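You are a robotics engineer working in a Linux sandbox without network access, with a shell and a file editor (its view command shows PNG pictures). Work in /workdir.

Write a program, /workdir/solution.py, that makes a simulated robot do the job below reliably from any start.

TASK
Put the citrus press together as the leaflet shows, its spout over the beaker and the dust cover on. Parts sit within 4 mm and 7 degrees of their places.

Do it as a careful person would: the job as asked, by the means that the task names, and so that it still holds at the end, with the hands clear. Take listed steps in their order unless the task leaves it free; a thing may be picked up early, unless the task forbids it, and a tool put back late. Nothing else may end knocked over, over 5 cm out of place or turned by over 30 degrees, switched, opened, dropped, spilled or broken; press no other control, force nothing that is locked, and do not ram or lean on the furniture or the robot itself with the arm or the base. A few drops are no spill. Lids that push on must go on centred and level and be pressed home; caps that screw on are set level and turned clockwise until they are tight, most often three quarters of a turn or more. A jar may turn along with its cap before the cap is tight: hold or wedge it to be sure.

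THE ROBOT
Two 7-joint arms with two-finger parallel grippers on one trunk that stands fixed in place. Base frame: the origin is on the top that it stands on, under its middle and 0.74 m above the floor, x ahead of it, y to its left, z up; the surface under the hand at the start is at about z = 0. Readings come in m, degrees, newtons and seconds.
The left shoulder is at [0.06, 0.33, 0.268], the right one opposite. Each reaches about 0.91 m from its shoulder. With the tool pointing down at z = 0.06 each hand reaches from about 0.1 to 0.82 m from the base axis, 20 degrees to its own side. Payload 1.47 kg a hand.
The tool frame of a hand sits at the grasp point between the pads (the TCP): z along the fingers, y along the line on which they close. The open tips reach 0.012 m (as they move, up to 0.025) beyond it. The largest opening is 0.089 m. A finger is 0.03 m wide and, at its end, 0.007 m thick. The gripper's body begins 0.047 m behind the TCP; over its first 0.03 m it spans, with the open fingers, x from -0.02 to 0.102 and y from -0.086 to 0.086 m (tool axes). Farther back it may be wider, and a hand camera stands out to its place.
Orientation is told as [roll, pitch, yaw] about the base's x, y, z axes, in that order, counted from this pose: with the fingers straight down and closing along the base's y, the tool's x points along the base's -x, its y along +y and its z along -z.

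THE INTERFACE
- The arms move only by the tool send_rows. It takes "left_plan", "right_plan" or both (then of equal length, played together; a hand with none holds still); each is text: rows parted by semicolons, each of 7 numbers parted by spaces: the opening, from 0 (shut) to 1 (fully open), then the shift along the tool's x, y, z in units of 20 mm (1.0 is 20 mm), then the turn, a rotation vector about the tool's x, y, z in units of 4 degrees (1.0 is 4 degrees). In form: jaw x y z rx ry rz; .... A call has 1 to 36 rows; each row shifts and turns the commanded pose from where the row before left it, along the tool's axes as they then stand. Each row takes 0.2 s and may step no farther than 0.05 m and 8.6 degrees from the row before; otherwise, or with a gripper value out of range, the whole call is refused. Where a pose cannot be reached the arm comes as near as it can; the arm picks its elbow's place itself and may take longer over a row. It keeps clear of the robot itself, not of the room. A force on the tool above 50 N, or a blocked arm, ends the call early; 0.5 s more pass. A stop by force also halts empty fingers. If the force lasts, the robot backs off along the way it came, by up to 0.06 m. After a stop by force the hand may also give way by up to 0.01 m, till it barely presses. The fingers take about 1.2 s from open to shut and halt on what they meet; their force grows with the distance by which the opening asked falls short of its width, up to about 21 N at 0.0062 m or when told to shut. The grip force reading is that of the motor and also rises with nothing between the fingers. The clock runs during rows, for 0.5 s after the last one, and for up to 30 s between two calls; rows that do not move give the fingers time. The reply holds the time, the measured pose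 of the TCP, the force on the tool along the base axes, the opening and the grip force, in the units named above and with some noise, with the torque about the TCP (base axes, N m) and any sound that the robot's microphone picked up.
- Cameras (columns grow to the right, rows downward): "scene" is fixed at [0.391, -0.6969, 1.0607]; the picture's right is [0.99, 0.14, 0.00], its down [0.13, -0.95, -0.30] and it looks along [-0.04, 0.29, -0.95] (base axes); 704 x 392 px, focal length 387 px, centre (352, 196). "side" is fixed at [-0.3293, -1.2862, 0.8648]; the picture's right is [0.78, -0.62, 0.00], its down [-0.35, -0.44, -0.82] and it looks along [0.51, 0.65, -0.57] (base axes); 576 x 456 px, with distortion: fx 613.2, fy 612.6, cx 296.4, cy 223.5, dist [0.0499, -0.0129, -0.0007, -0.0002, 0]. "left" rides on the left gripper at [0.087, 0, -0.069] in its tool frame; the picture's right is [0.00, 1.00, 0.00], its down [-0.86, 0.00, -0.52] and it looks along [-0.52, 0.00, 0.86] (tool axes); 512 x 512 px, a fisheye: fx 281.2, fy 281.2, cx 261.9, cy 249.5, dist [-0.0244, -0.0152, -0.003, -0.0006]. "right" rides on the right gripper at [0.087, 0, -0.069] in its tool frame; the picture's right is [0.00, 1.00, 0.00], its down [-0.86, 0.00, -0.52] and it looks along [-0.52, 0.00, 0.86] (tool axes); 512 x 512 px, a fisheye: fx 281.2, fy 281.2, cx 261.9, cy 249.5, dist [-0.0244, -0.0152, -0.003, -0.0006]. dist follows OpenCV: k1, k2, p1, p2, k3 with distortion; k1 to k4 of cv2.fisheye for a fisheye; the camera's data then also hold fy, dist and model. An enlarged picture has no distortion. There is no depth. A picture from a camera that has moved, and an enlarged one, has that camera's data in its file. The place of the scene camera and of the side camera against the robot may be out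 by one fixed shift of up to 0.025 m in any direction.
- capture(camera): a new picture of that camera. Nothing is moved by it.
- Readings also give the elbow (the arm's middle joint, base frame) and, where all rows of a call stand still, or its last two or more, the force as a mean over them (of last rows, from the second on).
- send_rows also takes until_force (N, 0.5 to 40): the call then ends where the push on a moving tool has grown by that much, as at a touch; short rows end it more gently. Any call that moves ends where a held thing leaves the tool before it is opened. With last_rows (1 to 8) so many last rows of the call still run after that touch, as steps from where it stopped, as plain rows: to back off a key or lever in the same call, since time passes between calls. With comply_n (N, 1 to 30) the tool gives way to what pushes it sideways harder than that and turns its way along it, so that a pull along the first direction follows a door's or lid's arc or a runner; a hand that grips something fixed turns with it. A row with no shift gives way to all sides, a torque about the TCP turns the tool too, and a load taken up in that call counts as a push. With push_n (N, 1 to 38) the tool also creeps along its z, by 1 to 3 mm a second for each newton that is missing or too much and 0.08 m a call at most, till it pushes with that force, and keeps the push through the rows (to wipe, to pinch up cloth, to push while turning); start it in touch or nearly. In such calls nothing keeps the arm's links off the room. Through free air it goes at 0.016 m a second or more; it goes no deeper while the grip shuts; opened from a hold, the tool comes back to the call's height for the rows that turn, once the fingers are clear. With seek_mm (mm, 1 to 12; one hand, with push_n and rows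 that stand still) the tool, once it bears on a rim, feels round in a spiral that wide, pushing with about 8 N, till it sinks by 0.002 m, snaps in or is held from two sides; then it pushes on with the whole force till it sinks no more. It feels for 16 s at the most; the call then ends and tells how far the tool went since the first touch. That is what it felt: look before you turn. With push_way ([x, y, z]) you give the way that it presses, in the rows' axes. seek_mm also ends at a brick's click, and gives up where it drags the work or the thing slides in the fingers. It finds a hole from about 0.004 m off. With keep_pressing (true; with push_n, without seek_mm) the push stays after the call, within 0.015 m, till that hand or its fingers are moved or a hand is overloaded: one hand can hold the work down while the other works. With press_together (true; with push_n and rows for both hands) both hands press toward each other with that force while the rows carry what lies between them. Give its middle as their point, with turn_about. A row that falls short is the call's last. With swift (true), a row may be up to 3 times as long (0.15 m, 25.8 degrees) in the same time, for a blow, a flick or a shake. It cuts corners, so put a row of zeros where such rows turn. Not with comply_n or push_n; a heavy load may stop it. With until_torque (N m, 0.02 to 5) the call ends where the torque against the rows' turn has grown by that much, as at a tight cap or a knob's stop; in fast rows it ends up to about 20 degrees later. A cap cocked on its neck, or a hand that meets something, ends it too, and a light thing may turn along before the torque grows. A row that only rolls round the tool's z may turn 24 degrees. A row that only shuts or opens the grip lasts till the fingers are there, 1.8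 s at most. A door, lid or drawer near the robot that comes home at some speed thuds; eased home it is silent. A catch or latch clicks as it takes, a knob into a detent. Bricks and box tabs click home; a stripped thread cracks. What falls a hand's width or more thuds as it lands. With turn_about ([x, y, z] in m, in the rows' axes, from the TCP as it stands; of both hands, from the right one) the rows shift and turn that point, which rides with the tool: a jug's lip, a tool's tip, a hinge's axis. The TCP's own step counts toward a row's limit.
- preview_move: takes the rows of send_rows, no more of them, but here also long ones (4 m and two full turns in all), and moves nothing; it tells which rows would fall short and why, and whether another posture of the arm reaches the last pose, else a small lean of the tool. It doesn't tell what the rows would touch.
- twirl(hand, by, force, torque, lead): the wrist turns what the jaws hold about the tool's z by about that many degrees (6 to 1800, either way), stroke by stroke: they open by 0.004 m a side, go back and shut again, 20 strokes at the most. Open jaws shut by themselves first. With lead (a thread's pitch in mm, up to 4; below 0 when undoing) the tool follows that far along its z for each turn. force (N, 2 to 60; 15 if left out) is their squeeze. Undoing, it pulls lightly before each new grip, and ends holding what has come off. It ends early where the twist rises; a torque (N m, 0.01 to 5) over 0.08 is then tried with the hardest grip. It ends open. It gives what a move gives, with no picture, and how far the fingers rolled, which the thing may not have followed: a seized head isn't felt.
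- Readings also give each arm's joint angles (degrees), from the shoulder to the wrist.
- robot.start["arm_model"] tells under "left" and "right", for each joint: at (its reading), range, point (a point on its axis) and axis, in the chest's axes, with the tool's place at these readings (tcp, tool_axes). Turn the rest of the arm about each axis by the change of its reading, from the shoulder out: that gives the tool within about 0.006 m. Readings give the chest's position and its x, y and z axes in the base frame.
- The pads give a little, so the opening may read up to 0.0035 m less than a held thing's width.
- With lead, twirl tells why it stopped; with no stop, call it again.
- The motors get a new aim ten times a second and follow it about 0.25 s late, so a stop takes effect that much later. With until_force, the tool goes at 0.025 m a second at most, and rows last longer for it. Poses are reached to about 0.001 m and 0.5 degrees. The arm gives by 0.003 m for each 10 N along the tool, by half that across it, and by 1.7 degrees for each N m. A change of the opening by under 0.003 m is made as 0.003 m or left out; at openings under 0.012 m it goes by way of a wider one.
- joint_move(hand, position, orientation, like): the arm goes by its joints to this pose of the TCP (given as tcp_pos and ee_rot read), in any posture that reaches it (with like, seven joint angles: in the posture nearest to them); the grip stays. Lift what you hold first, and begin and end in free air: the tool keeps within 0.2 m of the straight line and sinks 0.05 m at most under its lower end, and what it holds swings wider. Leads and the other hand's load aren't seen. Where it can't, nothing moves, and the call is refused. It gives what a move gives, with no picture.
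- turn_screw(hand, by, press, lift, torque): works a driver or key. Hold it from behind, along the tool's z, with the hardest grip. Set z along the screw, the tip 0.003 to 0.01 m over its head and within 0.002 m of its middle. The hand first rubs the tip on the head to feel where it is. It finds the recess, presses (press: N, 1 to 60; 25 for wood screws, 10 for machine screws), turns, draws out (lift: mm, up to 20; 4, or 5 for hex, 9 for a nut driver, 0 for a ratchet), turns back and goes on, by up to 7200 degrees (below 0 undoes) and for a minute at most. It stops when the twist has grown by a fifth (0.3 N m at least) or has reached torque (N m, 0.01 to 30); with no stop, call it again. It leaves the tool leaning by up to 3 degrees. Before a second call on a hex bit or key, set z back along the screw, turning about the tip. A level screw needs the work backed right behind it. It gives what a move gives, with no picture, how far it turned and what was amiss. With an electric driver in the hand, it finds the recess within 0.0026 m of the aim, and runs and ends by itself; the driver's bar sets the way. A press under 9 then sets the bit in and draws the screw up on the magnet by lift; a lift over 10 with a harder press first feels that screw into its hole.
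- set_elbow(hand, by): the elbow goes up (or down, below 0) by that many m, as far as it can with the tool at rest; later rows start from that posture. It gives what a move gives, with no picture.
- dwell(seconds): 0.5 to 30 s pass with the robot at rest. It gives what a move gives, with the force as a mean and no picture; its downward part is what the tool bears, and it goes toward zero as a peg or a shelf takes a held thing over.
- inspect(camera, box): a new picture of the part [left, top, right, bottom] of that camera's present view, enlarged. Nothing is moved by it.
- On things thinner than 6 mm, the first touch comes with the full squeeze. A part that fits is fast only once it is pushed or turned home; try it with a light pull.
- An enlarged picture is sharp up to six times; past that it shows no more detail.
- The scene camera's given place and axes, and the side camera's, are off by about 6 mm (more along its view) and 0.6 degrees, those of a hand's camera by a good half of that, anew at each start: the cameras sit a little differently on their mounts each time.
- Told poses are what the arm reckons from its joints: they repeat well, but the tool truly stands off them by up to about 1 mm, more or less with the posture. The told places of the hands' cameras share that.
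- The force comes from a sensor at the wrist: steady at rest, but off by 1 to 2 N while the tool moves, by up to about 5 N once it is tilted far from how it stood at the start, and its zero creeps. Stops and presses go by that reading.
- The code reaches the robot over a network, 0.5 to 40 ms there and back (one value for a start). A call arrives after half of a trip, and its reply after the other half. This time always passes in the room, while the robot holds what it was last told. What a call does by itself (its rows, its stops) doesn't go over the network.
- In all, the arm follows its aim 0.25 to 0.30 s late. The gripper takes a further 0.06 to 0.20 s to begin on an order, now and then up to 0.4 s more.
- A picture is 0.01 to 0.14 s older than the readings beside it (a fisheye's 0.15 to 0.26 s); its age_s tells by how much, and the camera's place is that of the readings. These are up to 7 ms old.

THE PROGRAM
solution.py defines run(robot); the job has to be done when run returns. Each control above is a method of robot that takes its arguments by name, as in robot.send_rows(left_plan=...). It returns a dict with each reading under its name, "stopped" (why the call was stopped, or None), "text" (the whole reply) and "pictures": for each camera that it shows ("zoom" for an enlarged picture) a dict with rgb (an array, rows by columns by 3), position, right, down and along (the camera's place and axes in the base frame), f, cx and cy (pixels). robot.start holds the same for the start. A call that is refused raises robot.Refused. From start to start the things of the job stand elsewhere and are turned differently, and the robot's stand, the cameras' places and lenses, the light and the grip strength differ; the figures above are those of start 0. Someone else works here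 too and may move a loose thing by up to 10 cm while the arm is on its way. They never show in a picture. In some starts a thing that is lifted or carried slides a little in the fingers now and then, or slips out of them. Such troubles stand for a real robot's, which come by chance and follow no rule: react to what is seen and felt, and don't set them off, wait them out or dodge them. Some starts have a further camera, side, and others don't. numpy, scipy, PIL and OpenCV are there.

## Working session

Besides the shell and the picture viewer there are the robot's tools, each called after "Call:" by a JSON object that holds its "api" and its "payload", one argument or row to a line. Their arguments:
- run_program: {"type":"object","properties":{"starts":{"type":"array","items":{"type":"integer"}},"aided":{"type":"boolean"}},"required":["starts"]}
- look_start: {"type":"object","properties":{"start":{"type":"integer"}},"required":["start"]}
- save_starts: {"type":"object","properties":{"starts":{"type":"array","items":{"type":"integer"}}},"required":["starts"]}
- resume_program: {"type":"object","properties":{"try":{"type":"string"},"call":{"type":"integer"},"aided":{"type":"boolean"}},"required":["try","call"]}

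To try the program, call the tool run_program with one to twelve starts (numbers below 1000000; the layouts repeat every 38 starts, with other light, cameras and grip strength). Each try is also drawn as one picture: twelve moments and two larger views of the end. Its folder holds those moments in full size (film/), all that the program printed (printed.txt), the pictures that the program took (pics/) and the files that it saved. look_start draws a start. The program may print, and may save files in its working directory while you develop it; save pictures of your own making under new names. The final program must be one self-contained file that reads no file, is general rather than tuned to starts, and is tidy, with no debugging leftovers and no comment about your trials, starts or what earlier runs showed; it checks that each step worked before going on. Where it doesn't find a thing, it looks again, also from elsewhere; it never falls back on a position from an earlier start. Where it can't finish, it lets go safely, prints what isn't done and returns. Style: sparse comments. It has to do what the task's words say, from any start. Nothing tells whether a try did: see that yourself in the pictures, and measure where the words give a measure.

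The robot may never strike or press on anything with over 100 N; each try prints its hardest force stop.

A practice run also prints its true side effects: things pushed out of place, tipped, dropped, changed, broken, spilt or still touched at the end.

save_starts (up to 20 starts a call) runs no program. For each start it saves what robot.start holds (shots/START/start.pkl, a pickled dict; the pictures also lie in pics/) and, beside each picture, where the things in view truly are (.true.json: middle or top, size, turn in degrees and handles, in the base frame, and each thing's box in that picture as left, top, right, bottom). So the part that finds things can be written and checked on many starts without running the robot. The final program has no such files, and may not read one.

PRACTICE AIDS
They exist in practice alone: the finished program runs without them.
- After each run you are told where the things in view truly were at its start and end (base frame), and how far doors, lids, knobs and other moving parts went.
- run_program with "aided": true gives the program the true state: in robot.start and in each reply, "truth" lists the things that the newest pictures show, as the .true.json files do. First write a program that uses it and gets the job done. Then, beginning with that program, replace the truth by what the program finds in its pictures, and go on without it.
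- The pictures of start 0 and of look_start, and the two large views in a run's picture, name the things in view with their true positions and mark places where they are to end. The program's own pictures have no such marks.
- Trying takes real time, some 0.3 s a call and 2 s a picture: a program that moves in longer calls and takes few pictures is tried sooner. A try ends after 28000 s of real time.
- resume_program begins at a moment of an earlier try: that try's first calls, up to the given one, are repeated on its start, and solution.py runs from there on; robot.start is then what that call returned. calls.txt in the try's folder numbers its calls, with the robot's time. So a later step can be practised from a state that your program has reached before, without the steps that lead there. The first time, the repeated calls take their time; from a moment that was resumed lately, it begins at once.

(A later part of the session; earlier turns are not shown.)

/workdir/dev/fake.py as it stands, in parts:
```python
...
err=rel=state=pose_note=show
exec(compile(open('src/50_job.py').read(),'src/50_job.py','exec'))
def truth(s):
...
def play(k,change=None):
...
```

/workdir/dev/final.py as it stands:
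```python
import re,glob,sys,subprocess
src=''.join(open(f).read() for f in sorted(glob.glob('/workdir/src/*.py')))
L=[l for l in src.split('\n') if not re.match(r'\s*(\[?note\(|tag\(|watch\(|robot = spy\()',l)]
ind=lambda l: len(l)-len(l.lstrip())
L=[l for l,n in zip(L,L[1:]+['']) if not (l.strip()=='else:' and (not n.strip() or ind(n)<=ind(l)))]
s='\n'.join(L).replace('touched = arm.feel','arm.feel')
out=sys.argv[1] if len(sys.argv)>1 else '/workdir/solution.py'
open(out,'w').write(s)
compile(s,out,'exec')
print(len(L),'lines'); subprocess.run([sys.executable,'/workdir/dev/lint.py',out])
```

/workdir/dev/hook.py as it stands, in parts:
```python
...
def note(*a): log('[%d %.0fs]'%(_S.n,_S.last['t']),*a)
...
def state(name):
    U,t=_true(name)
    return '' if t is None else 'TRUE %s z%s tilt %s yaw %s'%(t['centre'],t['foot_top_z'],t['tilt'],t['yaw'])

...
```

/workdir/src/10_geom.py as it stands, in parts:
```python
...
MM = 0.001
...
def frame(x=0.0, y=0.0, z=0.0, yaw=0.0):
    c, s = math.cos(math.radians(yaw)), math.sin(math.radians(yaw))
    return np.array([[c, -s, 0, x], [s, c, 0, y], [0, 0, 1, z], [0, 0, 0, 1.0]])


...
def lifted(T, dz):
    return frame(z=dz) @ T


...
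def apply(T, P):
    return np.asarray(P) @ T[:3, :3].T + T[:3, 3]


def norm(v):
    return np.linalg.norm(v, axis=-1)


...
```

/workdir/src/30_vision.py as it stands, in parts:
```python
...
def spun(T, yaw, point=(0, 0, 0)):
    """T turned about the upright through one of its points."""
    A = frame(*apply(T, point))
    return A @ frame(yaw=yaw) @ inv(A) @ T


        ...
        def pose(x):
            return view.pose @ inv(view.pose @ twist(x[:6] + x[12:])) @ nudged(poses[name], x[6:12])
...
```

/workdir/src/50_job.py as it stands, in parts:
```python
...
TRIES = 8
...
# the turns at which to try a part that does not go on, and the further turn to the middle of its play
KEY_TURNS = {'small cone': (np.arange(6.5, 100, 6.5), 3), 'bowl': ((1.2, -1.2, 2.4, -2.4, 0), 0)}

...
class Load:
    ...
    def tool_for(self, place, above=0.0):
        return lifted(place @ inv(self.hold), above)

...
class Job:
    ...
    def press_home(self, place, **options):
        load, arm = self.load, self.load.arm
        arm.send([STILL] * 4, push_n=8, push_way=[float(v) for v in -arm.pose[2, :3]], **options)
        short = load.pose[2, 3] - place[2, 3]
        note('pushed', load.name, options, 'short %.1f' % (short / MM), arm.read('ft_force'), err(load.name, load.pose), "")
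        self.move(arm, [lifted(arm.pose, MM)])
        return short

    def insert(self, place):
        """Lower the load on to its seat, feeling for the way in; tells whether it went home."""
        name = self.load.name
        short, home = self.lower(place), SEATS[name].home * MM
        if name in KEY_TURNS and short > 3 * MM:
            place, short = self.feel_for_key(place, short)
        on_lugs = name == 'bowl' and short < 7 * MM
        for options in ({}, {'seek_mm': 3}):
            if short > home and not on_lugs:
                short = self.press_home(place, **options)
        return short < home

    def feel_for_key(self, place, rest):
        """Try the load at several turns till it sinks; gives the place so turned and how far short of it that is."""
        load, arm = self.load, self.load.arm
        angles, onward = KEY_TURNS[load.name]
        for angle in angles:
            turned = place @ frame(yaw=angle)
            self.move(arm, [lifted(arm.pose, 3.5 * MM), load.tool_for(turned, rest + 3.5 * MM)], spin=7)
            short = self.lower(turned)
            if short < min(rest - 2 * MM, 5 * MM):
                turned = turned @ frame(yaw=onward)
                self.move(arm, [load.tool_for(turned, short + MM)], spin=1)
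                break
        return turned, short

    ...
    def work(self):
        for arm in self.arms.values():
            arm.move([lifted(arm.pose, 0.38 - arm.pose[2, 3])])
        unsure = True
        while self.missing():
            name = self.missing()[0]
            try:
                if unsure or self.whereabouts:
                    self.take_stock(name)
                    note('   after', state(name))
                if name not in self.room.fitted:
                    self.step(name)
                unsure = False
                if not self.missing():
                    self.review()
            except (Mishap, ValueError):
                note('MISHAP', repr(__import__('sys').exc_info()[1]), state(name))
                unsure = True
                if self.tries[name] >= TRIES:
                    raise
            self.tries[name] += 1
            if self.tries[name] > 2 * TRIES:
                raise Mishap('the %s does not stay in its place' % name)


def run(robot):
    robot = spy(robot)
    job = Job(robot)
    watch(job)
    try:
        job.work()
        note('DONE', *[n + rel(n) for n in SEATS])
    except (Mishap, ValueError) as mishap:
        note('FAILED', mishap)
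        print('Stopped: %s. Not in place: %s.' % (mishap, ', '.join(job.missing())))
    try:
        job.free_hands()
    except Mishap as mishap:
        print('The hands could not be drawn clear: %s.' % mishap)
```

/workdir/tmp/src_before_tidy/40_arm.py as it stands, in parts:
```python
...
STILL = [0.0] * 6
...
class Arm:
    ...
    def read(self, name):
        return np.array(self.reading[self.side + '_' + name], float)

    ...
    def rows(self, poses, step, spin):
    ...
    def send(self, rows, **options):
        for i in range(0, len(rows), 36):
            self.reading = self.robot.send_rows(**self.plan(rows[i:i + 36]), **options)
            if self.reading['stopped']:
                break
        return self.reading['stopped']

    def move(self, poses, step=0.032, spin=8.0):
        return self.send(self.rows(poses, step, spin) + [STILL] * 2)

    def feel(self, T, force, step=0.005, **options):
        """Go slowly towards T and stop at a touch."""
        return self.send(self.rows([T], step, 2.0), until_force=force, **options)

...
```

Call:
{"api": "resume_program", "payload": {
  "try": "025_start23",
  "call": 163,
  "aided": true
}}

```text
start 23: the program ran to its end; ended at 264 s after 2 calls; force stops 0; side effects: cp bowl is still touched; picture: runs/027_start23/film.png
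truly, at the start (base frame, m): citrus press base middle [0.398, -0.347, 0.057], turned -100.0 degrees; drip dish middle [0.167, -0.244, 0.01], turned -43.0 degrees; juice beaker middle [0.271, -0.562, 0.033], turned 48.0 degrees; drive spindle middle [0.211, -0.477, 0.027], turned 167.0 degrees; spouted juice bowl middle [0.495, -0.149, 0.023], turned -113.0 degrees; pulp strainer middle [0.187, -0.068, 0.015], turned -113.0 degrees; pulp paddle middle [0.252, -0.668, 0.006], turned -140.0 degrees; small reamer cone middle [0.214, -0.346, 0.019], turned 169.0 degrees; large reamer cone middle [0.419, -0.642, 0.024], turned 28.0 degrees; dust cover middle [0.422, -0.515, 0.043], turned -90.0 degrees; oregano pot middle [0.425, 0.08, 0.043], turned -85.0 degrees; paprika pot middle [0.335, 0.08, 0.043], turned -82.0 degrees; turmeric pot middle [0.44, 0.165, 0.043], turned -102.0 degrees; pepper pot middle [0.35, 0.165, 0.043], turned -76.0 degrees; brown mailer left inner wall middle [0.103, -0.967, 0.002], turned to 0.0 degrees (shut 90.0, open 0.0); terracotta sample middle [0.23, -0.95, 0.008], turned -85.0 degrees
truly, at the end (base frame, m): citrus press base middle [0.398, -0.347, 0.057], turned -100.0 degrees; drip dish middle [0.336, -0.336, 0.016], turned 85.0 degrees; juice beaker middle [0.336, -0.336, 0.043], turned 68.0 degrees; drive spindle middle [0.438, -0.353, 0.13], turned 170.0 degrees; spouted juice bowl middle [0.42, -0.35, 0.123], turned -100.0 degrees; pulp strainer middle [0.187, -0.068, 0.015], turned -113.0 degrees; pulp paddle middle [0.252, -0.668, 0.006], turned -140.0 degrees; small reamer cone middle [0.214, -0.346, 0.019], turned 169.0 degrees; large reamer cone middle [0.419, -0.642, 0.024], turned 28.0 degrees; dust cover middle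 [0.422, -0.515, 0.043], turned -90.0 degrees; leaflet middle [0.627, -0.687, 0.133], turned -90.0 degrees; oregano pot middle [0.425, 0.08, 0.043], turned -85.0 degrees
truly, parts that move: brown mailer left inner wall turns from 90 (shut) to 0 (open) degrees: 0 at the start, 0 to 0 on the way, 0 at the end; brown mailer left front ear turns from 90 (shut) to 0 (open) degrees: -0 at the start, -0 to -0 on the way, -0 at the end
t: 264.1
left_tcp_pos: [-0.1767, 0.8374, 0.3503]
left_ee_rot: [-0.1, 0.2, -65.0]
left_ft_force: [-0.3, 0.2, -0.2]
left_wrist_torque: [-0.04, -0.04, 0.0]
left_gripper_width: 0.0186
left_grip_force: 0.0
left_joint angles: [-111.9, 17.6, -3.9, 74.5, 1.1, 87.8, -0.7]
left_elbow: [0.005, 0.457, 0.532]
right_tcp_pos: [0.4386, -0.354, 0.1406]
right_ee_rot: [0.2, -0.4, -70.6]
right_ft_force: [-0.7, 0.0, -0.4]
right_wrist_torque: [-0.04, -0.03, -0.01]
right_gripper_width: 0.0281
right_grip_force: 27.8
right_joint angles: [-0.6, -10.3, -2.9, 143.6, -1.1, 46.3, -112.0]
right_elbow: [0.0591, -0.3329, 0.5661]
right joints allow a turn about the tool's z of: [290.0, -60.0]
chest position: [0.0002, 0.0, 0.2682]
chest axes: [[1.0, 0.0, 0.0], [0.0, 1.0, 0.0], [0.0, 0.0, 1.0]]
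stopped in row 36 (right hand): the force on the tool changed by as much as was asked; the commanded pose now lies on the row's li
citrus press base [0.398, -0.347, 0.057] [0.0, 0.113] -100.0 0
drive spindle [0.438, -0.353, 0.13] [0.103, 0.156] 170.0 0
spouted juice bowl [0.42, -0.35, 0.123] [0.1, 0.146] -100.0 0
citrus press base [0.398, -0.347, 0.057] [0.0, 0.113] -100.0 0
drive spindle [0.438, -0.353, 0.13] [0.103, 0.156] 170.0 0
spouted juice bowl [0.42, -0.35, 0.123] [0.1, 0.146] -100.0 0
```

```bash
cd /workdir; cat > dev/probe_bowl.py <<'E'

def run(robot):
    np.set_printoptions(precision=1,suppress=True)
    arm=Arm(robot,'right'); arm.opening=0
    T0=arm.pose; B=frame(yaw=-100)
    def one(dx,dy,a):
        T=frame(*apply(B,[dx*MM,dy*MM,0]))@spun(T0,a)
        arm.move([lifted(arm.pose,T0[2,3]+3.5*MM-arm.pose[2,3]),lifted(T,3.5*MM)])
        P=arm.pose
        arm.feel(lifted(T,-7*MM),2,0.0015)
        d=(arm.pose[:3,3]-T0[:3,3])@B[:3,:3]/MM
        return '%4.1f(%4.1f %4.1f)'%(d[2],d[0],d[1])
    for dy in (-1.6,-0.8,0,0.8,1.6):
        print('dy',dy,*[one(dx,dy,0) for dx in (-1.6,-0.8,0,0.8,1.6)])
    for t in robot.capture(camera='right')['truth']:
        if 'bowl' in t['name']: print(t['centre'],t['foot_top_z'],t['yaw'],t['tilt'])
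E
cat src/10_geom.py src/20_parts.py src/30_vision.py src/40_arm.py dev/probe_bowl.py > solution.py
```

```text
(no output)
```

Call:
{"api": "resume_program", "payload": {
  "try": "025_start23",
  "call": 163,
  "aided": true
}}

```text
start 23: the program ran to its end; ended at 334 s after 52 calls; force stops 0; side effects: cp bowl is still touched; picture: runs/028_start23/film.png
truly, at the start (base frame, m): citrus press base middle [0.398, -0.347, 0.057], turned -100.0 degrees; drip dish middle [0.167, -0.244, 0.01], turned -43.0 degrees; juice beaker middle [0.271, -0.562, 0.033], turned 48.0 degrees; drive spindle middle [0.211, -0.477, 0.027], turned 167.0 degrees; spouted juice bowl middle [0.495, -0.149, 0.023], turned -113.0 degrees; pulp strainer middle [0.187, -0.068, 0.015], turned -113.0 degrees; pulp paddle middle [0.252, -0.668, 0.006], turned -140.0 degrees; small reamer cone middle [0.214, -0.346, 0.019], turned 169.0 degrees; large reamer cone middle [0.419, -0.642, 0.024], turned 28.0 degrees; dust cover middle [0.422, -0.515, 0.043], turned -90.0 degrees; oregano pot middle [0.425, 0.08, 0.043], turned -85.0 degrees; paprika pot middle [0.335, 0.08, 0.043], turned -82.0 degrees; turmeric pot middle [0.44, 0.165, 0.043], turned -102.0 degrees; pepper pot middle [0.35, 0.165, 0.043], turned -76.0 degrees; brown mailer left inner wall middle [0.103, -0.967, 0.002], turned to 0.0 degrees (shut 90.0, open 0.0); terracotta sample middle [0.23, -0.95, 0.008], turned -85.0 degrees
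truly, at the end (base frame, m): citrus press base middle [0.398, -0.347, 0.057], turned -100.0 degrees; drip dish middle [0.336, -0.336, 0.016], turned 85.0 degrees; juice beaker middle [0.337, -0.336, 0.043], turned 68.0 degrees; drive spindle middle [0.441, -0.356, 0.131], turned 171.0 degrees; spouted juice bowl middle [0.421, -0.354, 0.126], turned -94.0 degrees; pulp strainer middle [0.187, -0.068, 0.015], turned -113.0 degrees; pulp paddle middle [0.252, -0.668, 0.006], turned -140.0 degrees; small reamer cone middle [0.214, -0.346, 0.019], turned 169.0 degrees; large reamer cone middle [0.419, -0.642, 0.024], turned 28.0 degrees; dust cover middle [0.422, -0.515, 0.043], turned -90.0 degrees; leaflet middle [0.627, -0.687, 0.133], turned -90.0 degrees; oregano pot middle [0.425, 0.08, 0.043], turned -85.0 degrees
truly, parts that move: brown mailer left inner wall turns from 90 (shut) to 0 (open) degrees: 0 at the start, 0 to 0 on the way, 0 at the end
dy -1.6  0.3(-1.5 -1.6)  0.2(-1.2 -1.3) -5.7( 0.1 -1.2) -5.7( 0.7 -1.5)  0.5( 2.1 -1.0)
dy -0.8 -0.2(-1.1 -1.8)  0.0(-0.7 -0.6) -0.8( 0.3 -0.9) -1.2( 1.0 -0.4) -2.1( 1.7 -1.0)
dy 0  2.3(-1.2 -0.1)  1.6(-0.6 -0.1)  1.0( 0.0  0.5)  0.6( 0.1 -0.2) -0.8( 1.7 -0.0)
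dy 0.8  1.7(-0.9  0.4)  1.9(-0.8  0.5)  1.1(-0.2  0.6)  4.1( 0.2  0.6)  2.8( 1.2  0.9)
dy 1.6  2.7(-0.2  0.7)  2.6(-0.3  1.2)  2.4(-0.2  0.7) -0.4( 0.3  1.0)  2.6( 1.2  1.1)
[0.421, -0.354, 0.126] [0.098, 0.154] -94.0 3
```

```bash
cd /workdir; cat > dev/probe_bowl.py <<'E'

def run(robot):
    np.set_printoptions(precision=1,suppress=True)
    arm=Arm(robot,'right'); arm.opening=0
    T0=arm.pose; B=frame(yaw=-100)
    def at():
        d=(arm.pose[:3,3]-T0[:3,3])@B[:3,:3]/MM
        return '%4.1f(%4.1f %4.1f)'%(d[2],d[0],d[1])
    def true():
        for t in robot.capture(camera='right')['truth']:
            if 'bowl' in t['name']: return t['foot_top_z'][0],t['yaw'],t['tilt']
    def one(dx,dy,push):
        T=frame(*apply(B,[dx*MM,dy*MM,0]))@T0
        arm.move([lifted(arm.pose,T0[2,3]+3.5*MM-arm.pose[2,3]),lifted(T,3.5*MM)])
        arm.feel(lifted(T,-7*MM),2,0.0015)
        o=[at()]; C=arm.pose
        for r in (0.8,1.6):
            if arm.pose[2,3]<T0[2,3]-3*MM: break
            P=lifted(C,arm.pose[2,3]-C[2,3])
            ring=[frame(r*MM*math.cos(a),r*MM*math.sin(a))@P for a in np.linspace(0,2*np.pi,int(12*r)+5)]
            st=arm.send(arm.rows(ring,0.01,5)+[STILL]*2,push_n=push,push_way=[float(v) for v in -arm.pose[2,:3]])
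            o+=[at(),str(arm.read('ft_force')),st or '']
        print(dx,dy,push,*o,true())
    for dx,dy,push in ((0,0,2),(-0.8,-1.6,2),(1.6,-1,2),(0,0,3),(-0.8,-0.5,3),(1.6,-1,3),(0,0.4,2),(0,-2.6,2)):
        one(dx,dy,push)
E
cat src/10_geom.py src/20_parts.py src/30_vision.py src/40_arm.py dev/probe_bowl.py > solution.py
```

```text
(no output)
```

Call:
{"api": "resume_program", "payload": {
  "try": "025_start23",
  "call": 163,
  "aided": true
}}

```text
start 23: the program ran to its end; ended at 350 s after 39 calls; force stops 0; side effects: cp bowl is still touched; picture: runs/029_start23/film.png
truly, at the start (base frame, m): citrus press base middle [0.398, -0.347, 0.057], turned -100.0 degrees; drip dish middle [0.167, -0.244, 0.01], turned -43.0 degrees; juice beaker middle [0.271, -0.562, 0.033], turned 48.0 degrees; drive spindle middle [0.211, -0.477, 0.027], turned 167.0 degrees; spouted juice bowl middle [0.495, -0.149, 0.023], turned -113.0 degrees; pulp strainer middle [0.187, -0.068, 0.015], turned -113.0 degrees; pulp paddle middle [0.252, -0.668, 0.006], turned -140.0 degrees; small reamer cone middle [0.214, -0.346, 0.019], turned 169.0 degrees; large reamer cone middle [0.419, -0.642, 0.024], turned 28.0 degrees; dust cover middle [0.422, -0.515, 0.043], turned -90.0 degrees; oregano pot middle [0.425, 0.08, 0.043], turned -85.0 degrees; paprika pot middle [0.335, 0.08, 0.043], turned -82.0 degrees; turmeric pot middle [0.44, 0.165, 0.043], turned -102.0 degrees; pepper pot middle [0.35, 0.165, 0.043], turned -76.0 degrees; brown mailer left inner wall middle [0.103, -0.967, 0.002], turned to 0.0 degrees (shut 90.0, open 0.0); terracotta sample middle [0.23, -0.95, 0.008], turned -85.0 degrees
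truly, at the end (base frame, m): citrus press base middle [0.398, -0.346, 0.057], turned -100.0 degrees; drip dish middle [0.337, -0.336, 0.016], turned 85.0 degrees; juice beaker middle [0.337, -0.336, 0.043], turned 68.0 degrees; drive spindle middle [0.44, -0.353, 0.13], turned 170.0 degrees; spouted juice bowl middle [0.421, -0.352, 0.124], turned -94.0 degrees; pulp strainer middle [0.187, -0.068, 0.015], turned -113.0 degrees; pulp paddle middle [0.252, -0.668, 0.006], turned -140.0 degrees; small reamer cone middle [0.214, -0.346, 0.019], turned 169.0 degrees; large reamer cone middle [0.419, -0.642, 0.024], turned 28.0 degrees; dust cover middle [0.422, -0.515, 0.043], turned -90.0 degrees; leaflet middle [0.627, -0.687, 0.133], turned -90.0 degrees; oregano pot middle [0.425, 0.08, 0.043], turned -85.0 degrees
truly, parts that move: brown mailer left inner wall turns from 90 (shut) to 0 (open) degrees: 0 at the start, 0 to 0 on the way, 0 at the end
0 0 2 -0.1( 0.0 -0.1) -4.5( 0.3 -0.6) [-5. -1.  1.]  (0.094, -100.0, 1)
-0.8 -1.6 2  0.2(-0.8 -0.6) -0.2(-0.3  0.0) [-3.5 -1.3  0.7]   0.6(-0.6  0.4) [-5.3 -1.3  2.7]  (0.101, -99.0, 0)
1.6 -1 2  0.0( 0.7 -0.1) -3.8( 0.7 -0.5) [-3.5  2.4  0.6]  (0.095, -99.0, 1)
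0 0 3  0.0( 0.1  0.2) -0.7( 0.6  0.4) [-4.5 -1.5  0.7]  -0.3( 0.5  0.8) [-6.3 -1.9  1.6]  (0.095, -96.0, 3)
-0.8 -0.5 3  1.9(-0.9  0.4)  1.5(-0.9  0.7) [-7.1 -2.7  1. ]   1.6(-0.6  0.7) [-9.3 -3.8  2.2]  (0.097, -94.0, 3)
1.6 -1 3  1.7(-0.1  0.6)  0.0( 0.4  0.9) [-7.  -0.7  2. ]  -0.3( 0.6  1.1) [-9.8 -2.   2.3]  (0.095, -94.0, 3)
0 0.4 2  2.0(-0.8  0.4)  0.3(-0.5  1.2) [-9.2 -2.2  0.6]   0.5(-0.6  1.1) [-10.4  -2.8  -0.1]  (0.098, -94.0, 3)
0 -2.6 2  4.9(-1.0  0.7)  1.8(-0.9  0.7) [-4.5 -1.1  0.2]   0.8(-0.5  1.0) [-8.3 -2.8  2. ]  (0.098, -94.0, 3)
```

```bash
cd /workdir; cat > dev/probe_bowl.py <<'E'

def run(robot):
    np.set_printoptions(precision=1,suppress=True,floatmode='fixed',linewidth=200)
    arm=Arm(robot,'right'); arm.opening=0
    T0=arm.pose; B=frame(yaw=-100)
    def true():
        for t in robot.capture(camera='right')['truth']:
            if 'bowl' in t['name']: return t['foot_top_z'][0],t['yaw'],t['tilt']
    def one(dx,dy):
        arm.move([frame(*apply(B,[dx*MM,dy*MM,2.5*MM]))@T0])
        return '%s>%s'%(((arm.pose[:3,3]-T0[:3,3])@B[:3,:3]/MM)[:2],(arm.read('ft_force')@B[:3,:3])[:2])
    print('y',*[one(0.3,dy) for dy in (0,-1,-2,-3,-3.7,-4.4,-2,0,0.7,1.4,0)],true())
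    print('x',*[one(dx,-1.4) for dx in (0,-1,-2,-2.7,0,1,2,2.7,3.4,0)],true())
    print(arm.reading['text'][-700:])
E
cat src/10_geom.py src/20_parts.py src/30_vision.py src/40_arm.py dev/probe_bowl.py > solution.py
```

```text
(no output)
```

Call:
{"api": "resume_program", "payload": {
  "try": "025_start23",
  "call": 163,
  "aided": true
}}

```text
start 23: the program ran to its end; ended at 289 s after 24 calls; force stops 0; side effects: cp bowl is still touched; picture: runs/030_start23/film.png
truly, at the start (base frame, m): citrus press base middle [0.398, -0.347, 0.057], turned -100.0 degrees; drip dish middle [0.167, -0.244, 0.01], turned -43.0 degrees; juice beaker middle [0.271, -0.562, 0.033], turned 48.0 degrees; drive spindle middle [0.211, -0.477, 0.027], turned 167.0 degrees; spouted juice bowl middle [0.495, -0.149, 0.023], turned -113.0 degrees; pulp strainer middle [0.187, -0.068, 0.015], turned -113.0 degrees; pulp paddle middle [0.252, -0.668, 0.006], turned -140.0 degrees; small reamer cone middle [0.214, -0.346, 0.019], turned 169.0 degrees; large reamer cone middle [0.419, -0.642, 0.024], turned 28.0 degrees; dust cover middle [0.422, -0.515, 0.043], turned -90.0 degrees; oregano pot middle [0.425, 0.08, 0.043], turned -85.0 degrees; paprika pot middle [0.335, 0.08, 0.043], turned -82.0 degrees; turmeric pot middle [0.44, 0.165, 0.043], turned -102.0 degrees; pepper pot middle [0.35, 0.165, 0.043], turned -76.0 degrees; brown mailer left inner wall middle [0.103, -0.967, 0.002], turned to 0.0 degrees (shut 90.0, open 0.0); terracotta sample middle [0.23, -0.95, 0.008], turned -85.0 degrees
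truly, at the end (base frame, m): citrus press base middle [0.398, -0.347, 0.057], turned -100.0 degrees; drip dish middle [0.336, -0.336, 0.016], turned 85.0 degrees; juice beaker middle [0.336, -0.336, 0.043], turned 68.0 degrees; drive spindle middle [0.437, -0.354, 0.13], turned 170.0 degrees; spouted juice bowl middle [0.418, -0.351, 0.125], turned -100.0 degrees; pulp strainer middle [0.187, -0.068, 0.015], turned -113.0 degrees; pulp paddle middle [0.252, -0.668, 0.006], turned -140.0 degrees; small reamer cone middle [0.214, -0.346, 0.019], turned 169.0 degrees; large reamer cone middle [0.419, -0.642, 0.024], turned 28.0 degrees; dust cover middle [0.422, -0.515, 0.043], turned -90.0 degrees; leaflet middle [0.627, -0.687, 0.133], turned -90.0 degrees; oregano pot middle [0.425, 0.08, 0.043], turned -85.0 degrees
truly, parts that move: brown mailer left inner wall turns from 90 (shut) to 0 (open) degrees: 0 at the start, 0 to 0 on the way, 0 at the end
y [-0.1 -0.4]>[-0.0 -0.4] [-0.1 -0.5]>[-0.0 -0.3] [ 1.1 -2.0]>[ 0.0 -0.2] [ 0.1 -2.5]>[-0.1 -0.3] [ 0.0 -3.6]>[0.1 0.4] [ 0.5 -3.9]>[-0.9  1.9] [-0.1 -3.4]>[-0.1 -0.6] [ 0.5 -0.0]>[-0.0 -0.5] [0.6 0.5]>[-0.5 -3.2] [0.6 0.4]>[-0.8 -4.2] [0.5 0.2]>[ 0.3 -3.3] (0.103, -100.0, 0)
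x [-0.4 -0.2]>[-0.0 -0.4] [-0.8 -1.6]>[ 0.0 -0.6] [-1.9 -1.5]>[ 2.5 -0.3] [-1.8 -1.5]>[ 4.3 -1.2] [-1.0 -0.6]>[ 0.1 -0.5] [ 0.8 -1.9]>[ 0.4 -0.1] [ 2.1 -1.4]>[ 0.4 -0.4] [ 2.4 -1.0]>[-1.4 -0.9] [ 2.5 -1.3]>[-3.9 -0.7] [ 0.6 -1.6]>[ 0.2 -0.4] (0.102, -100.0, 0)
0.23]
left_wrist_torque: [-0.04, -0.02, 0.01]
left_gripper_width: 0.0186
left_grip_force: 0.1
left_joint angles: [-111.9, 17.6, -3.9, 74.5, 1.1, 87.8, -0.7]
left_elbow: [0.005, 0.457, 0.532]
right_tcp_pos: [0.4369, -0.3543, 0.1427]
right_ee_rot: [0.0, -0.6, -70.5]
right_ft_force: [-0.4, -0.1, -1.2]
right_mean force: [-0.2, 0.17, -1.15]
right_wrist_torque: [0.01, -0.07, -0.01]
right_gripper_width: 0.0281
right_grip_force: 28.2
right_joint angles: [-0.5, -10.7, -2.9, 143.6, -1.5, 46.9, -111.9]
right_elbow: [0.0572, -0.3331, 0.566]
right joints allow a turn about the tool's z of: [290.0, -60.0]
chest position: [0.0002, 0.0, 0.2682]
chest axes: [[1.0, 0.0, 0.0], [0.0, 1.0, 0.0], [0.0, 0.0, 1.0]]
```

```bash
cd /workdir; cat > dev/probe_bowl.py <<'E'

def run(robot):
    np.set_printoptions(precision=1,suppress=True,floatmode='fixed',linewidth=200)
    arm=Arm(robot,'right'); arm.opening=0
    T0=arm.pose; B=frame(yaw=-100)
    at=lambda T: (T[:3,3]-T0[:3,3])@B[:3,:3]/MM
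    def true():
        for t in robot.capture(camera='right')['truth']:
            if 'bowl' in t['name']: return t['foot_top_z'][0],t['yaw'],t['tilt']
    for dx,dy in ((0,0),(-1,-2),(1.7,-1),(0.5,-3.2),(-0.8,-0.5),(1.5,-2.5)):
        middle=frame(*apply(B,[dx*MM,dy*MM,3*MM]))@T0
        arm.move([lifted(arm.pose,middle[2,3]-arm.pose[2,3]),middle]); F=[]
        for axis in np.eye(3)[:2]:
            ends=[]
            for way in (axis,-axis):
                s=arm.feel(frame(*(5*MM*way))@middle,2,0.0006)
                ends.append((arm.pose[:3,3]-middle[:3,3])@axis); F.append('%.1f/%.1f%s'%(ends[-1]/MM,norm(arm.read('ft_force')[:2]),'' if s else '!'))
            middle=frame(*(axis*np.mean(ends)))@middle
            arm.move([middle])
        o=[]
        for k in range(3):
            if k: arm.move([lifted(arm.pose,3*MM),middle])
            arm.feel(lifted(middle,-12*MM),4,0.0015); o.append(at(arm.pose))
            if o[-1][2]<-3: break
        print(dx,dy,F,at(middle)[:2],*o,true())
E
cat src/10_geom.py src/20_parts.py src/30_vision.py src/40_arm.py dev/probe_bowl.py > solution.py
```

```text
(no output)
```

Call:
{"api": "resume_program", "payload": {
  "try": "025_start23",
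  "call": 163,
  "aided": true
}}

```text
start 23: the program ran to its end; ended at 355 s after 55 calls; force stops 0; side effects: cp bowl is still touched; picture: runs/031_start23/film.png
truly, at the start (base frame, m): citrus press base middle [0.398, -0.347, 0.057], turned -100.0 degrees; drip dish middle [0.167, -0.244, 0.01], turned -43.0 degrees; juice beaker middle [0.271, -0.562, 0.033], turned 48.0 degrees; drive spindle middle [0.211, -0.477, 0.027], turned 167.0 degrees; spouted juice bowl middle [0.495, -0.149, 0.023], turned -113.0 degrees; pulp strainer middle [0.187, -0.068, 0.015], turned -113.0 degrees; pulp paddle middle [0.252, -0.668, 0.006], turned -140.0 degrees; small reamer cone middle [0.214, -0.346, 0.019], turned 169.0 degrees; large reamer cone middle [0.419, -0.642, 0.024], turned 28.0 degrees; dust cover middle [0.422, -0.515, 0.043], turned -90.0 degrees; oregano pot middle [0.425, 0.08, 0.043], turned -85.0 degrees; paprika pot middle [0.335, 0.08, 0.043], turned -82.0 degrees; turmeric pot middle [0.44, 0.165, 0.043], turned -102.0 degrees; pepper pot middle [0.35, 0.165, 0.043], turned -76.0 degrees; brown mailer left inner wall middle [0.103, -0.967, 0.002], turned to 0.0 degrees (shut 90.0, open 0.0); terracotta sample middle [0.23, -0.95, 0.008], turned -85.0 degrees
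truly, at the end (base frame, m): citrus press base middle [0.398, -0.347, 0.057], turned -100.0 degrees; drip dish middle [0.336, -0.336, 0.016], turned 85.0 degrees; juice beaker middle [0.336, -0.336, 0.043], turned 68.0 degrees; drive spindle middle [0.437, -0.354, 0.13], turned 170.0 degrees; spouted juice bowl middle [0.418, -0.351, 0.118], turned -99.0 degrees; pulp strainer middle [0.187, -0.068, 0.015], turned -113.0 degrees; pulp paddle middle [0.252, -0.668, 0.006], turned -140.0 degrees; small reamer cone middle [0.214, -0.346, 0.019], turned 169.0 degrees; large reamer cone middle [0.419, -0.642, 0.024], turned 28.0 degrees; dust cover middle [0.422, -0.515, 0.043], turned -90.0 degrees; leaflet middle [0.627, -0.687, 0.133], turned -90.0 degrees; oregano pot middle [0.425, 0.08, 0.043], turned -85.0 degrees
truly, parts that move: brown mailer left inner wall turns from 90 (shut) to 0 (open) degrees: 0 at the start, 0 to 0 on the way, 0 at the end
0 0 ['0.1/0.9', '-4.0/0.8', '2.1/0.8', '-1.9/1.0'] [ 0.2 -1.9] [ 0.5 -1.2 -5.6] (0.095, -100.0, 0)
-1 -2 ['1.8/1.1', '-1.4/0.8', '0.8/1.0', '-3.4/0.9'] [ 0.3 -1.6] [ 0.3 -1.4 -5.7] (0.095, -100.0, 0)
1.7 -1 ['1.0/0.9', '-1.9/0.8', '3.4/0.6', '-0.3/0.8'] [ 0.3 -1.7] [-0.6 -1.6 -5.5] (0.095, -100.0, 0)
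0.5 -3.2 ['3.5/1.0', '-0.8/0.8', '2.0/0.9', '-2.0/0.7'] [ 0.2 -1.8] [ 0.1 -1.1 -5.6] (0.095, -99.0, 0)
-0.8 -0.5 ['0.5/1.5', '-3.5/1.0', '1.1/0.6', '-2.7/1.0'] [ 0.2 -1.9] [-0.4 -1.5 -5.5] (0.095, -99.0, 0)
1.5 -2.5 ['2.9/1.0', '-0.9/0.5', '3.2/1.1', '-1.0/0.8'] [ 0.2 -1.7] [ 0.4 -2.0 -5.8] (0.095, -99.0, 0)
```

```bash
cd /workdir; python3 - <<'E'
def sub(f,a,b):
    s=open(f).read(); assert s.count(a)==1,(f,a,s.count(a)); open(f,'w').write(s.replace(a,b))
J='src/50_job.py'
sub(J,"'bowl': ((1.2, -1.2, 2.4, -2.4, 0), 0)}","'bowl': ((0, 0, 1.5, -1.5), 0)}")
sub(J,"""        if name in KEY_TURNS and short > 3 * MM:
            place, short = self.feel_for_key(place, short)
        on_lugs = name == 'bowl' and short < 7 * MM
        for options in ({}, {'seek_mm': 3}):
            if short > home and not on_lugs:
                short = self.press_home(place, **options)
        return short < home
""","""        guided = name == 'bowl' and short < 20 * MM
        if guided and short > 3 * MM:
            place = self.feel_for_middle(place, short)
        if name in KEY_TURNS and short > 3 * MM and (guided or name != 'bowl'):
            place, short = self.feel_for_key(place, short)
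        for options in ({}, {'seek_mm': 3}):
            if short > home and not guided:
                short = self.press_home(place, **options)
        return short < home

    def feel_for_middle(self, place, rest):
        \"\"\"Feel how far the load goes each way round the spindle; gives the place in the middle of that play.\"\"\"
        load, arm = self.load, self.load.arm
        for axis in np.eye(3)[:2]:
            middle, ends = load.tool_for(place, rest + 3 * MM), []
            self.move(arm, [lifted(arm.pose, middle[2, 3] - arm.pose[2, 3]), middle])
            for way in (axis, -axis):
                arm.feel(frame(*(5 * MM * way)) @ middle, 2, 0.0006)
                ends.append((arm.pose - middle)[:3, 3] @ axis)
            place = frame(*(np.mean(ends) * axis)) @ place
            note('NOTE middle', np.array(ends) / MM)
        return place
""")
sub(J,"""        if guided and short > 3 * MM:
            place = self.feel_for_middle(place, short)
        if name in KEY_TURNS and short > 3 * MM and (guided or name != 'bowl'):
            place, short = self.feel_for_key(place, short)
""","""        if short > 3 * MM and (guided or name == 'small cone'):
            place, short = self.feel_for_key(self.feel_for_middle(place, short) if guided else place, short)
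""")
sub(J,"""            self.move(arm, [lifted(arm.pose, 3.5 * MM), load.tool_for(turned, rest + 3.5 * MM)], spin=7)
""","""            self.hop(load.tool_for(turned, rest + 3 * MM))
""")
sub(J,"""            self.move(arm, [lifted(arm.pose, middle[2, 3] - arm.pose[2, 3]), middle])
""","""            self.hop(middle)
""")
sub(J,"""    def feel_for_middle(self""","""    def hop(self, T):
        \"\"\"Lift the load to the height of T before it goes there.\"\"\"
        arm = self.load.arm
        self.move(arm, [lifted(arm.pose, T[2, 3] - arm.pose[2, 3]), T], spin=7)

    def feel_for_middle(self""")
sub(J,"""            except (Mishap, ValueError):
                note('MISHAP', repr(__import__('sys').exc_info()[1]), state(name))
                unsure = True
                if self.tries[name] >= TRIES:
                    raise
""","""            except (Mishap, ValueError) as mishap:
                note('MISHAP', repr(mishap), state(name))
                if self.tries[name] >= TRIES:
                    raise
                print('Looking again: %s.' % mishap)
                unsure = True
""")
E
python3 dev/final.py; sed -n '/def insert/,/def fit_on/p' solution.py
```

```text
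1903 lines
    def insert(self, place):
        """Lower the load on to its seat, feeling for the way in; tells whether it went home."""
        name = self.load.name
        short, home = self.lower(place), SEATS[name].home * MM
        guided = name == 'bowl' and short < 20 * MM
        if short > 3 * MM and (guided or name == 'small cone'):
            place, short = self.feel_for_key(self.feel_for_middle(place, short) if guided else place, short)
        for options in ({}, {'seek_mm': 3}):
            if short > home and not guided:
                short = self.press_home(place, **options)
        return short < home

    def hop(self, T):
        """Lift the load to the height of T before it goes there."""
        arm = self.load.arm
        self.move(arm, [lifted(arm.pose, T[2, 3] - arm.pose[2, 3]), T], spin=7)

    def feel_for_middle(self, place, rest):
        """Feel how far the load goes each way round the spindle; gives the place in the middle of that play."""
        load, arm = self.load, self.load.arm
        for axis in np.eye(3)[:2]:
            middle, ends = load.tool_for(place, rest + 3 * MM), []
            self.hop(middle)
            for way in (axis, -axis):
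                arm.feel(frame(*(5 * MM * way)) @ middle, 2, 0.0006)
                ends.append((arm.pose - middle)[:3, 3] @ axis)
            place = frame(*(np.mean(ends) * axis)) @ place
        return place

    def feel_for_key(self, place, rest):
        """Try the load at several turns till it sinks; gives the place so turned and how far short of it that is."""
        load, arm = self.load, self.load.arm
        angles, onward = KEY_TURNS[load.name]
        for angle in angles:
            turned = place @ frame(yaw=angle)
            self.hop(load.tool_for(turned, rest + 3 * MM))
            short = self.lower(turned)
            if short < min(rest - 2 * MM, 5 * MM):
                turned = turned @ frame(yaw=onward)
                self.move(arm, [load.tool_for(turned, short + MM)], spin=1)
                break
        return turned, short

    def fit_on(self):
```

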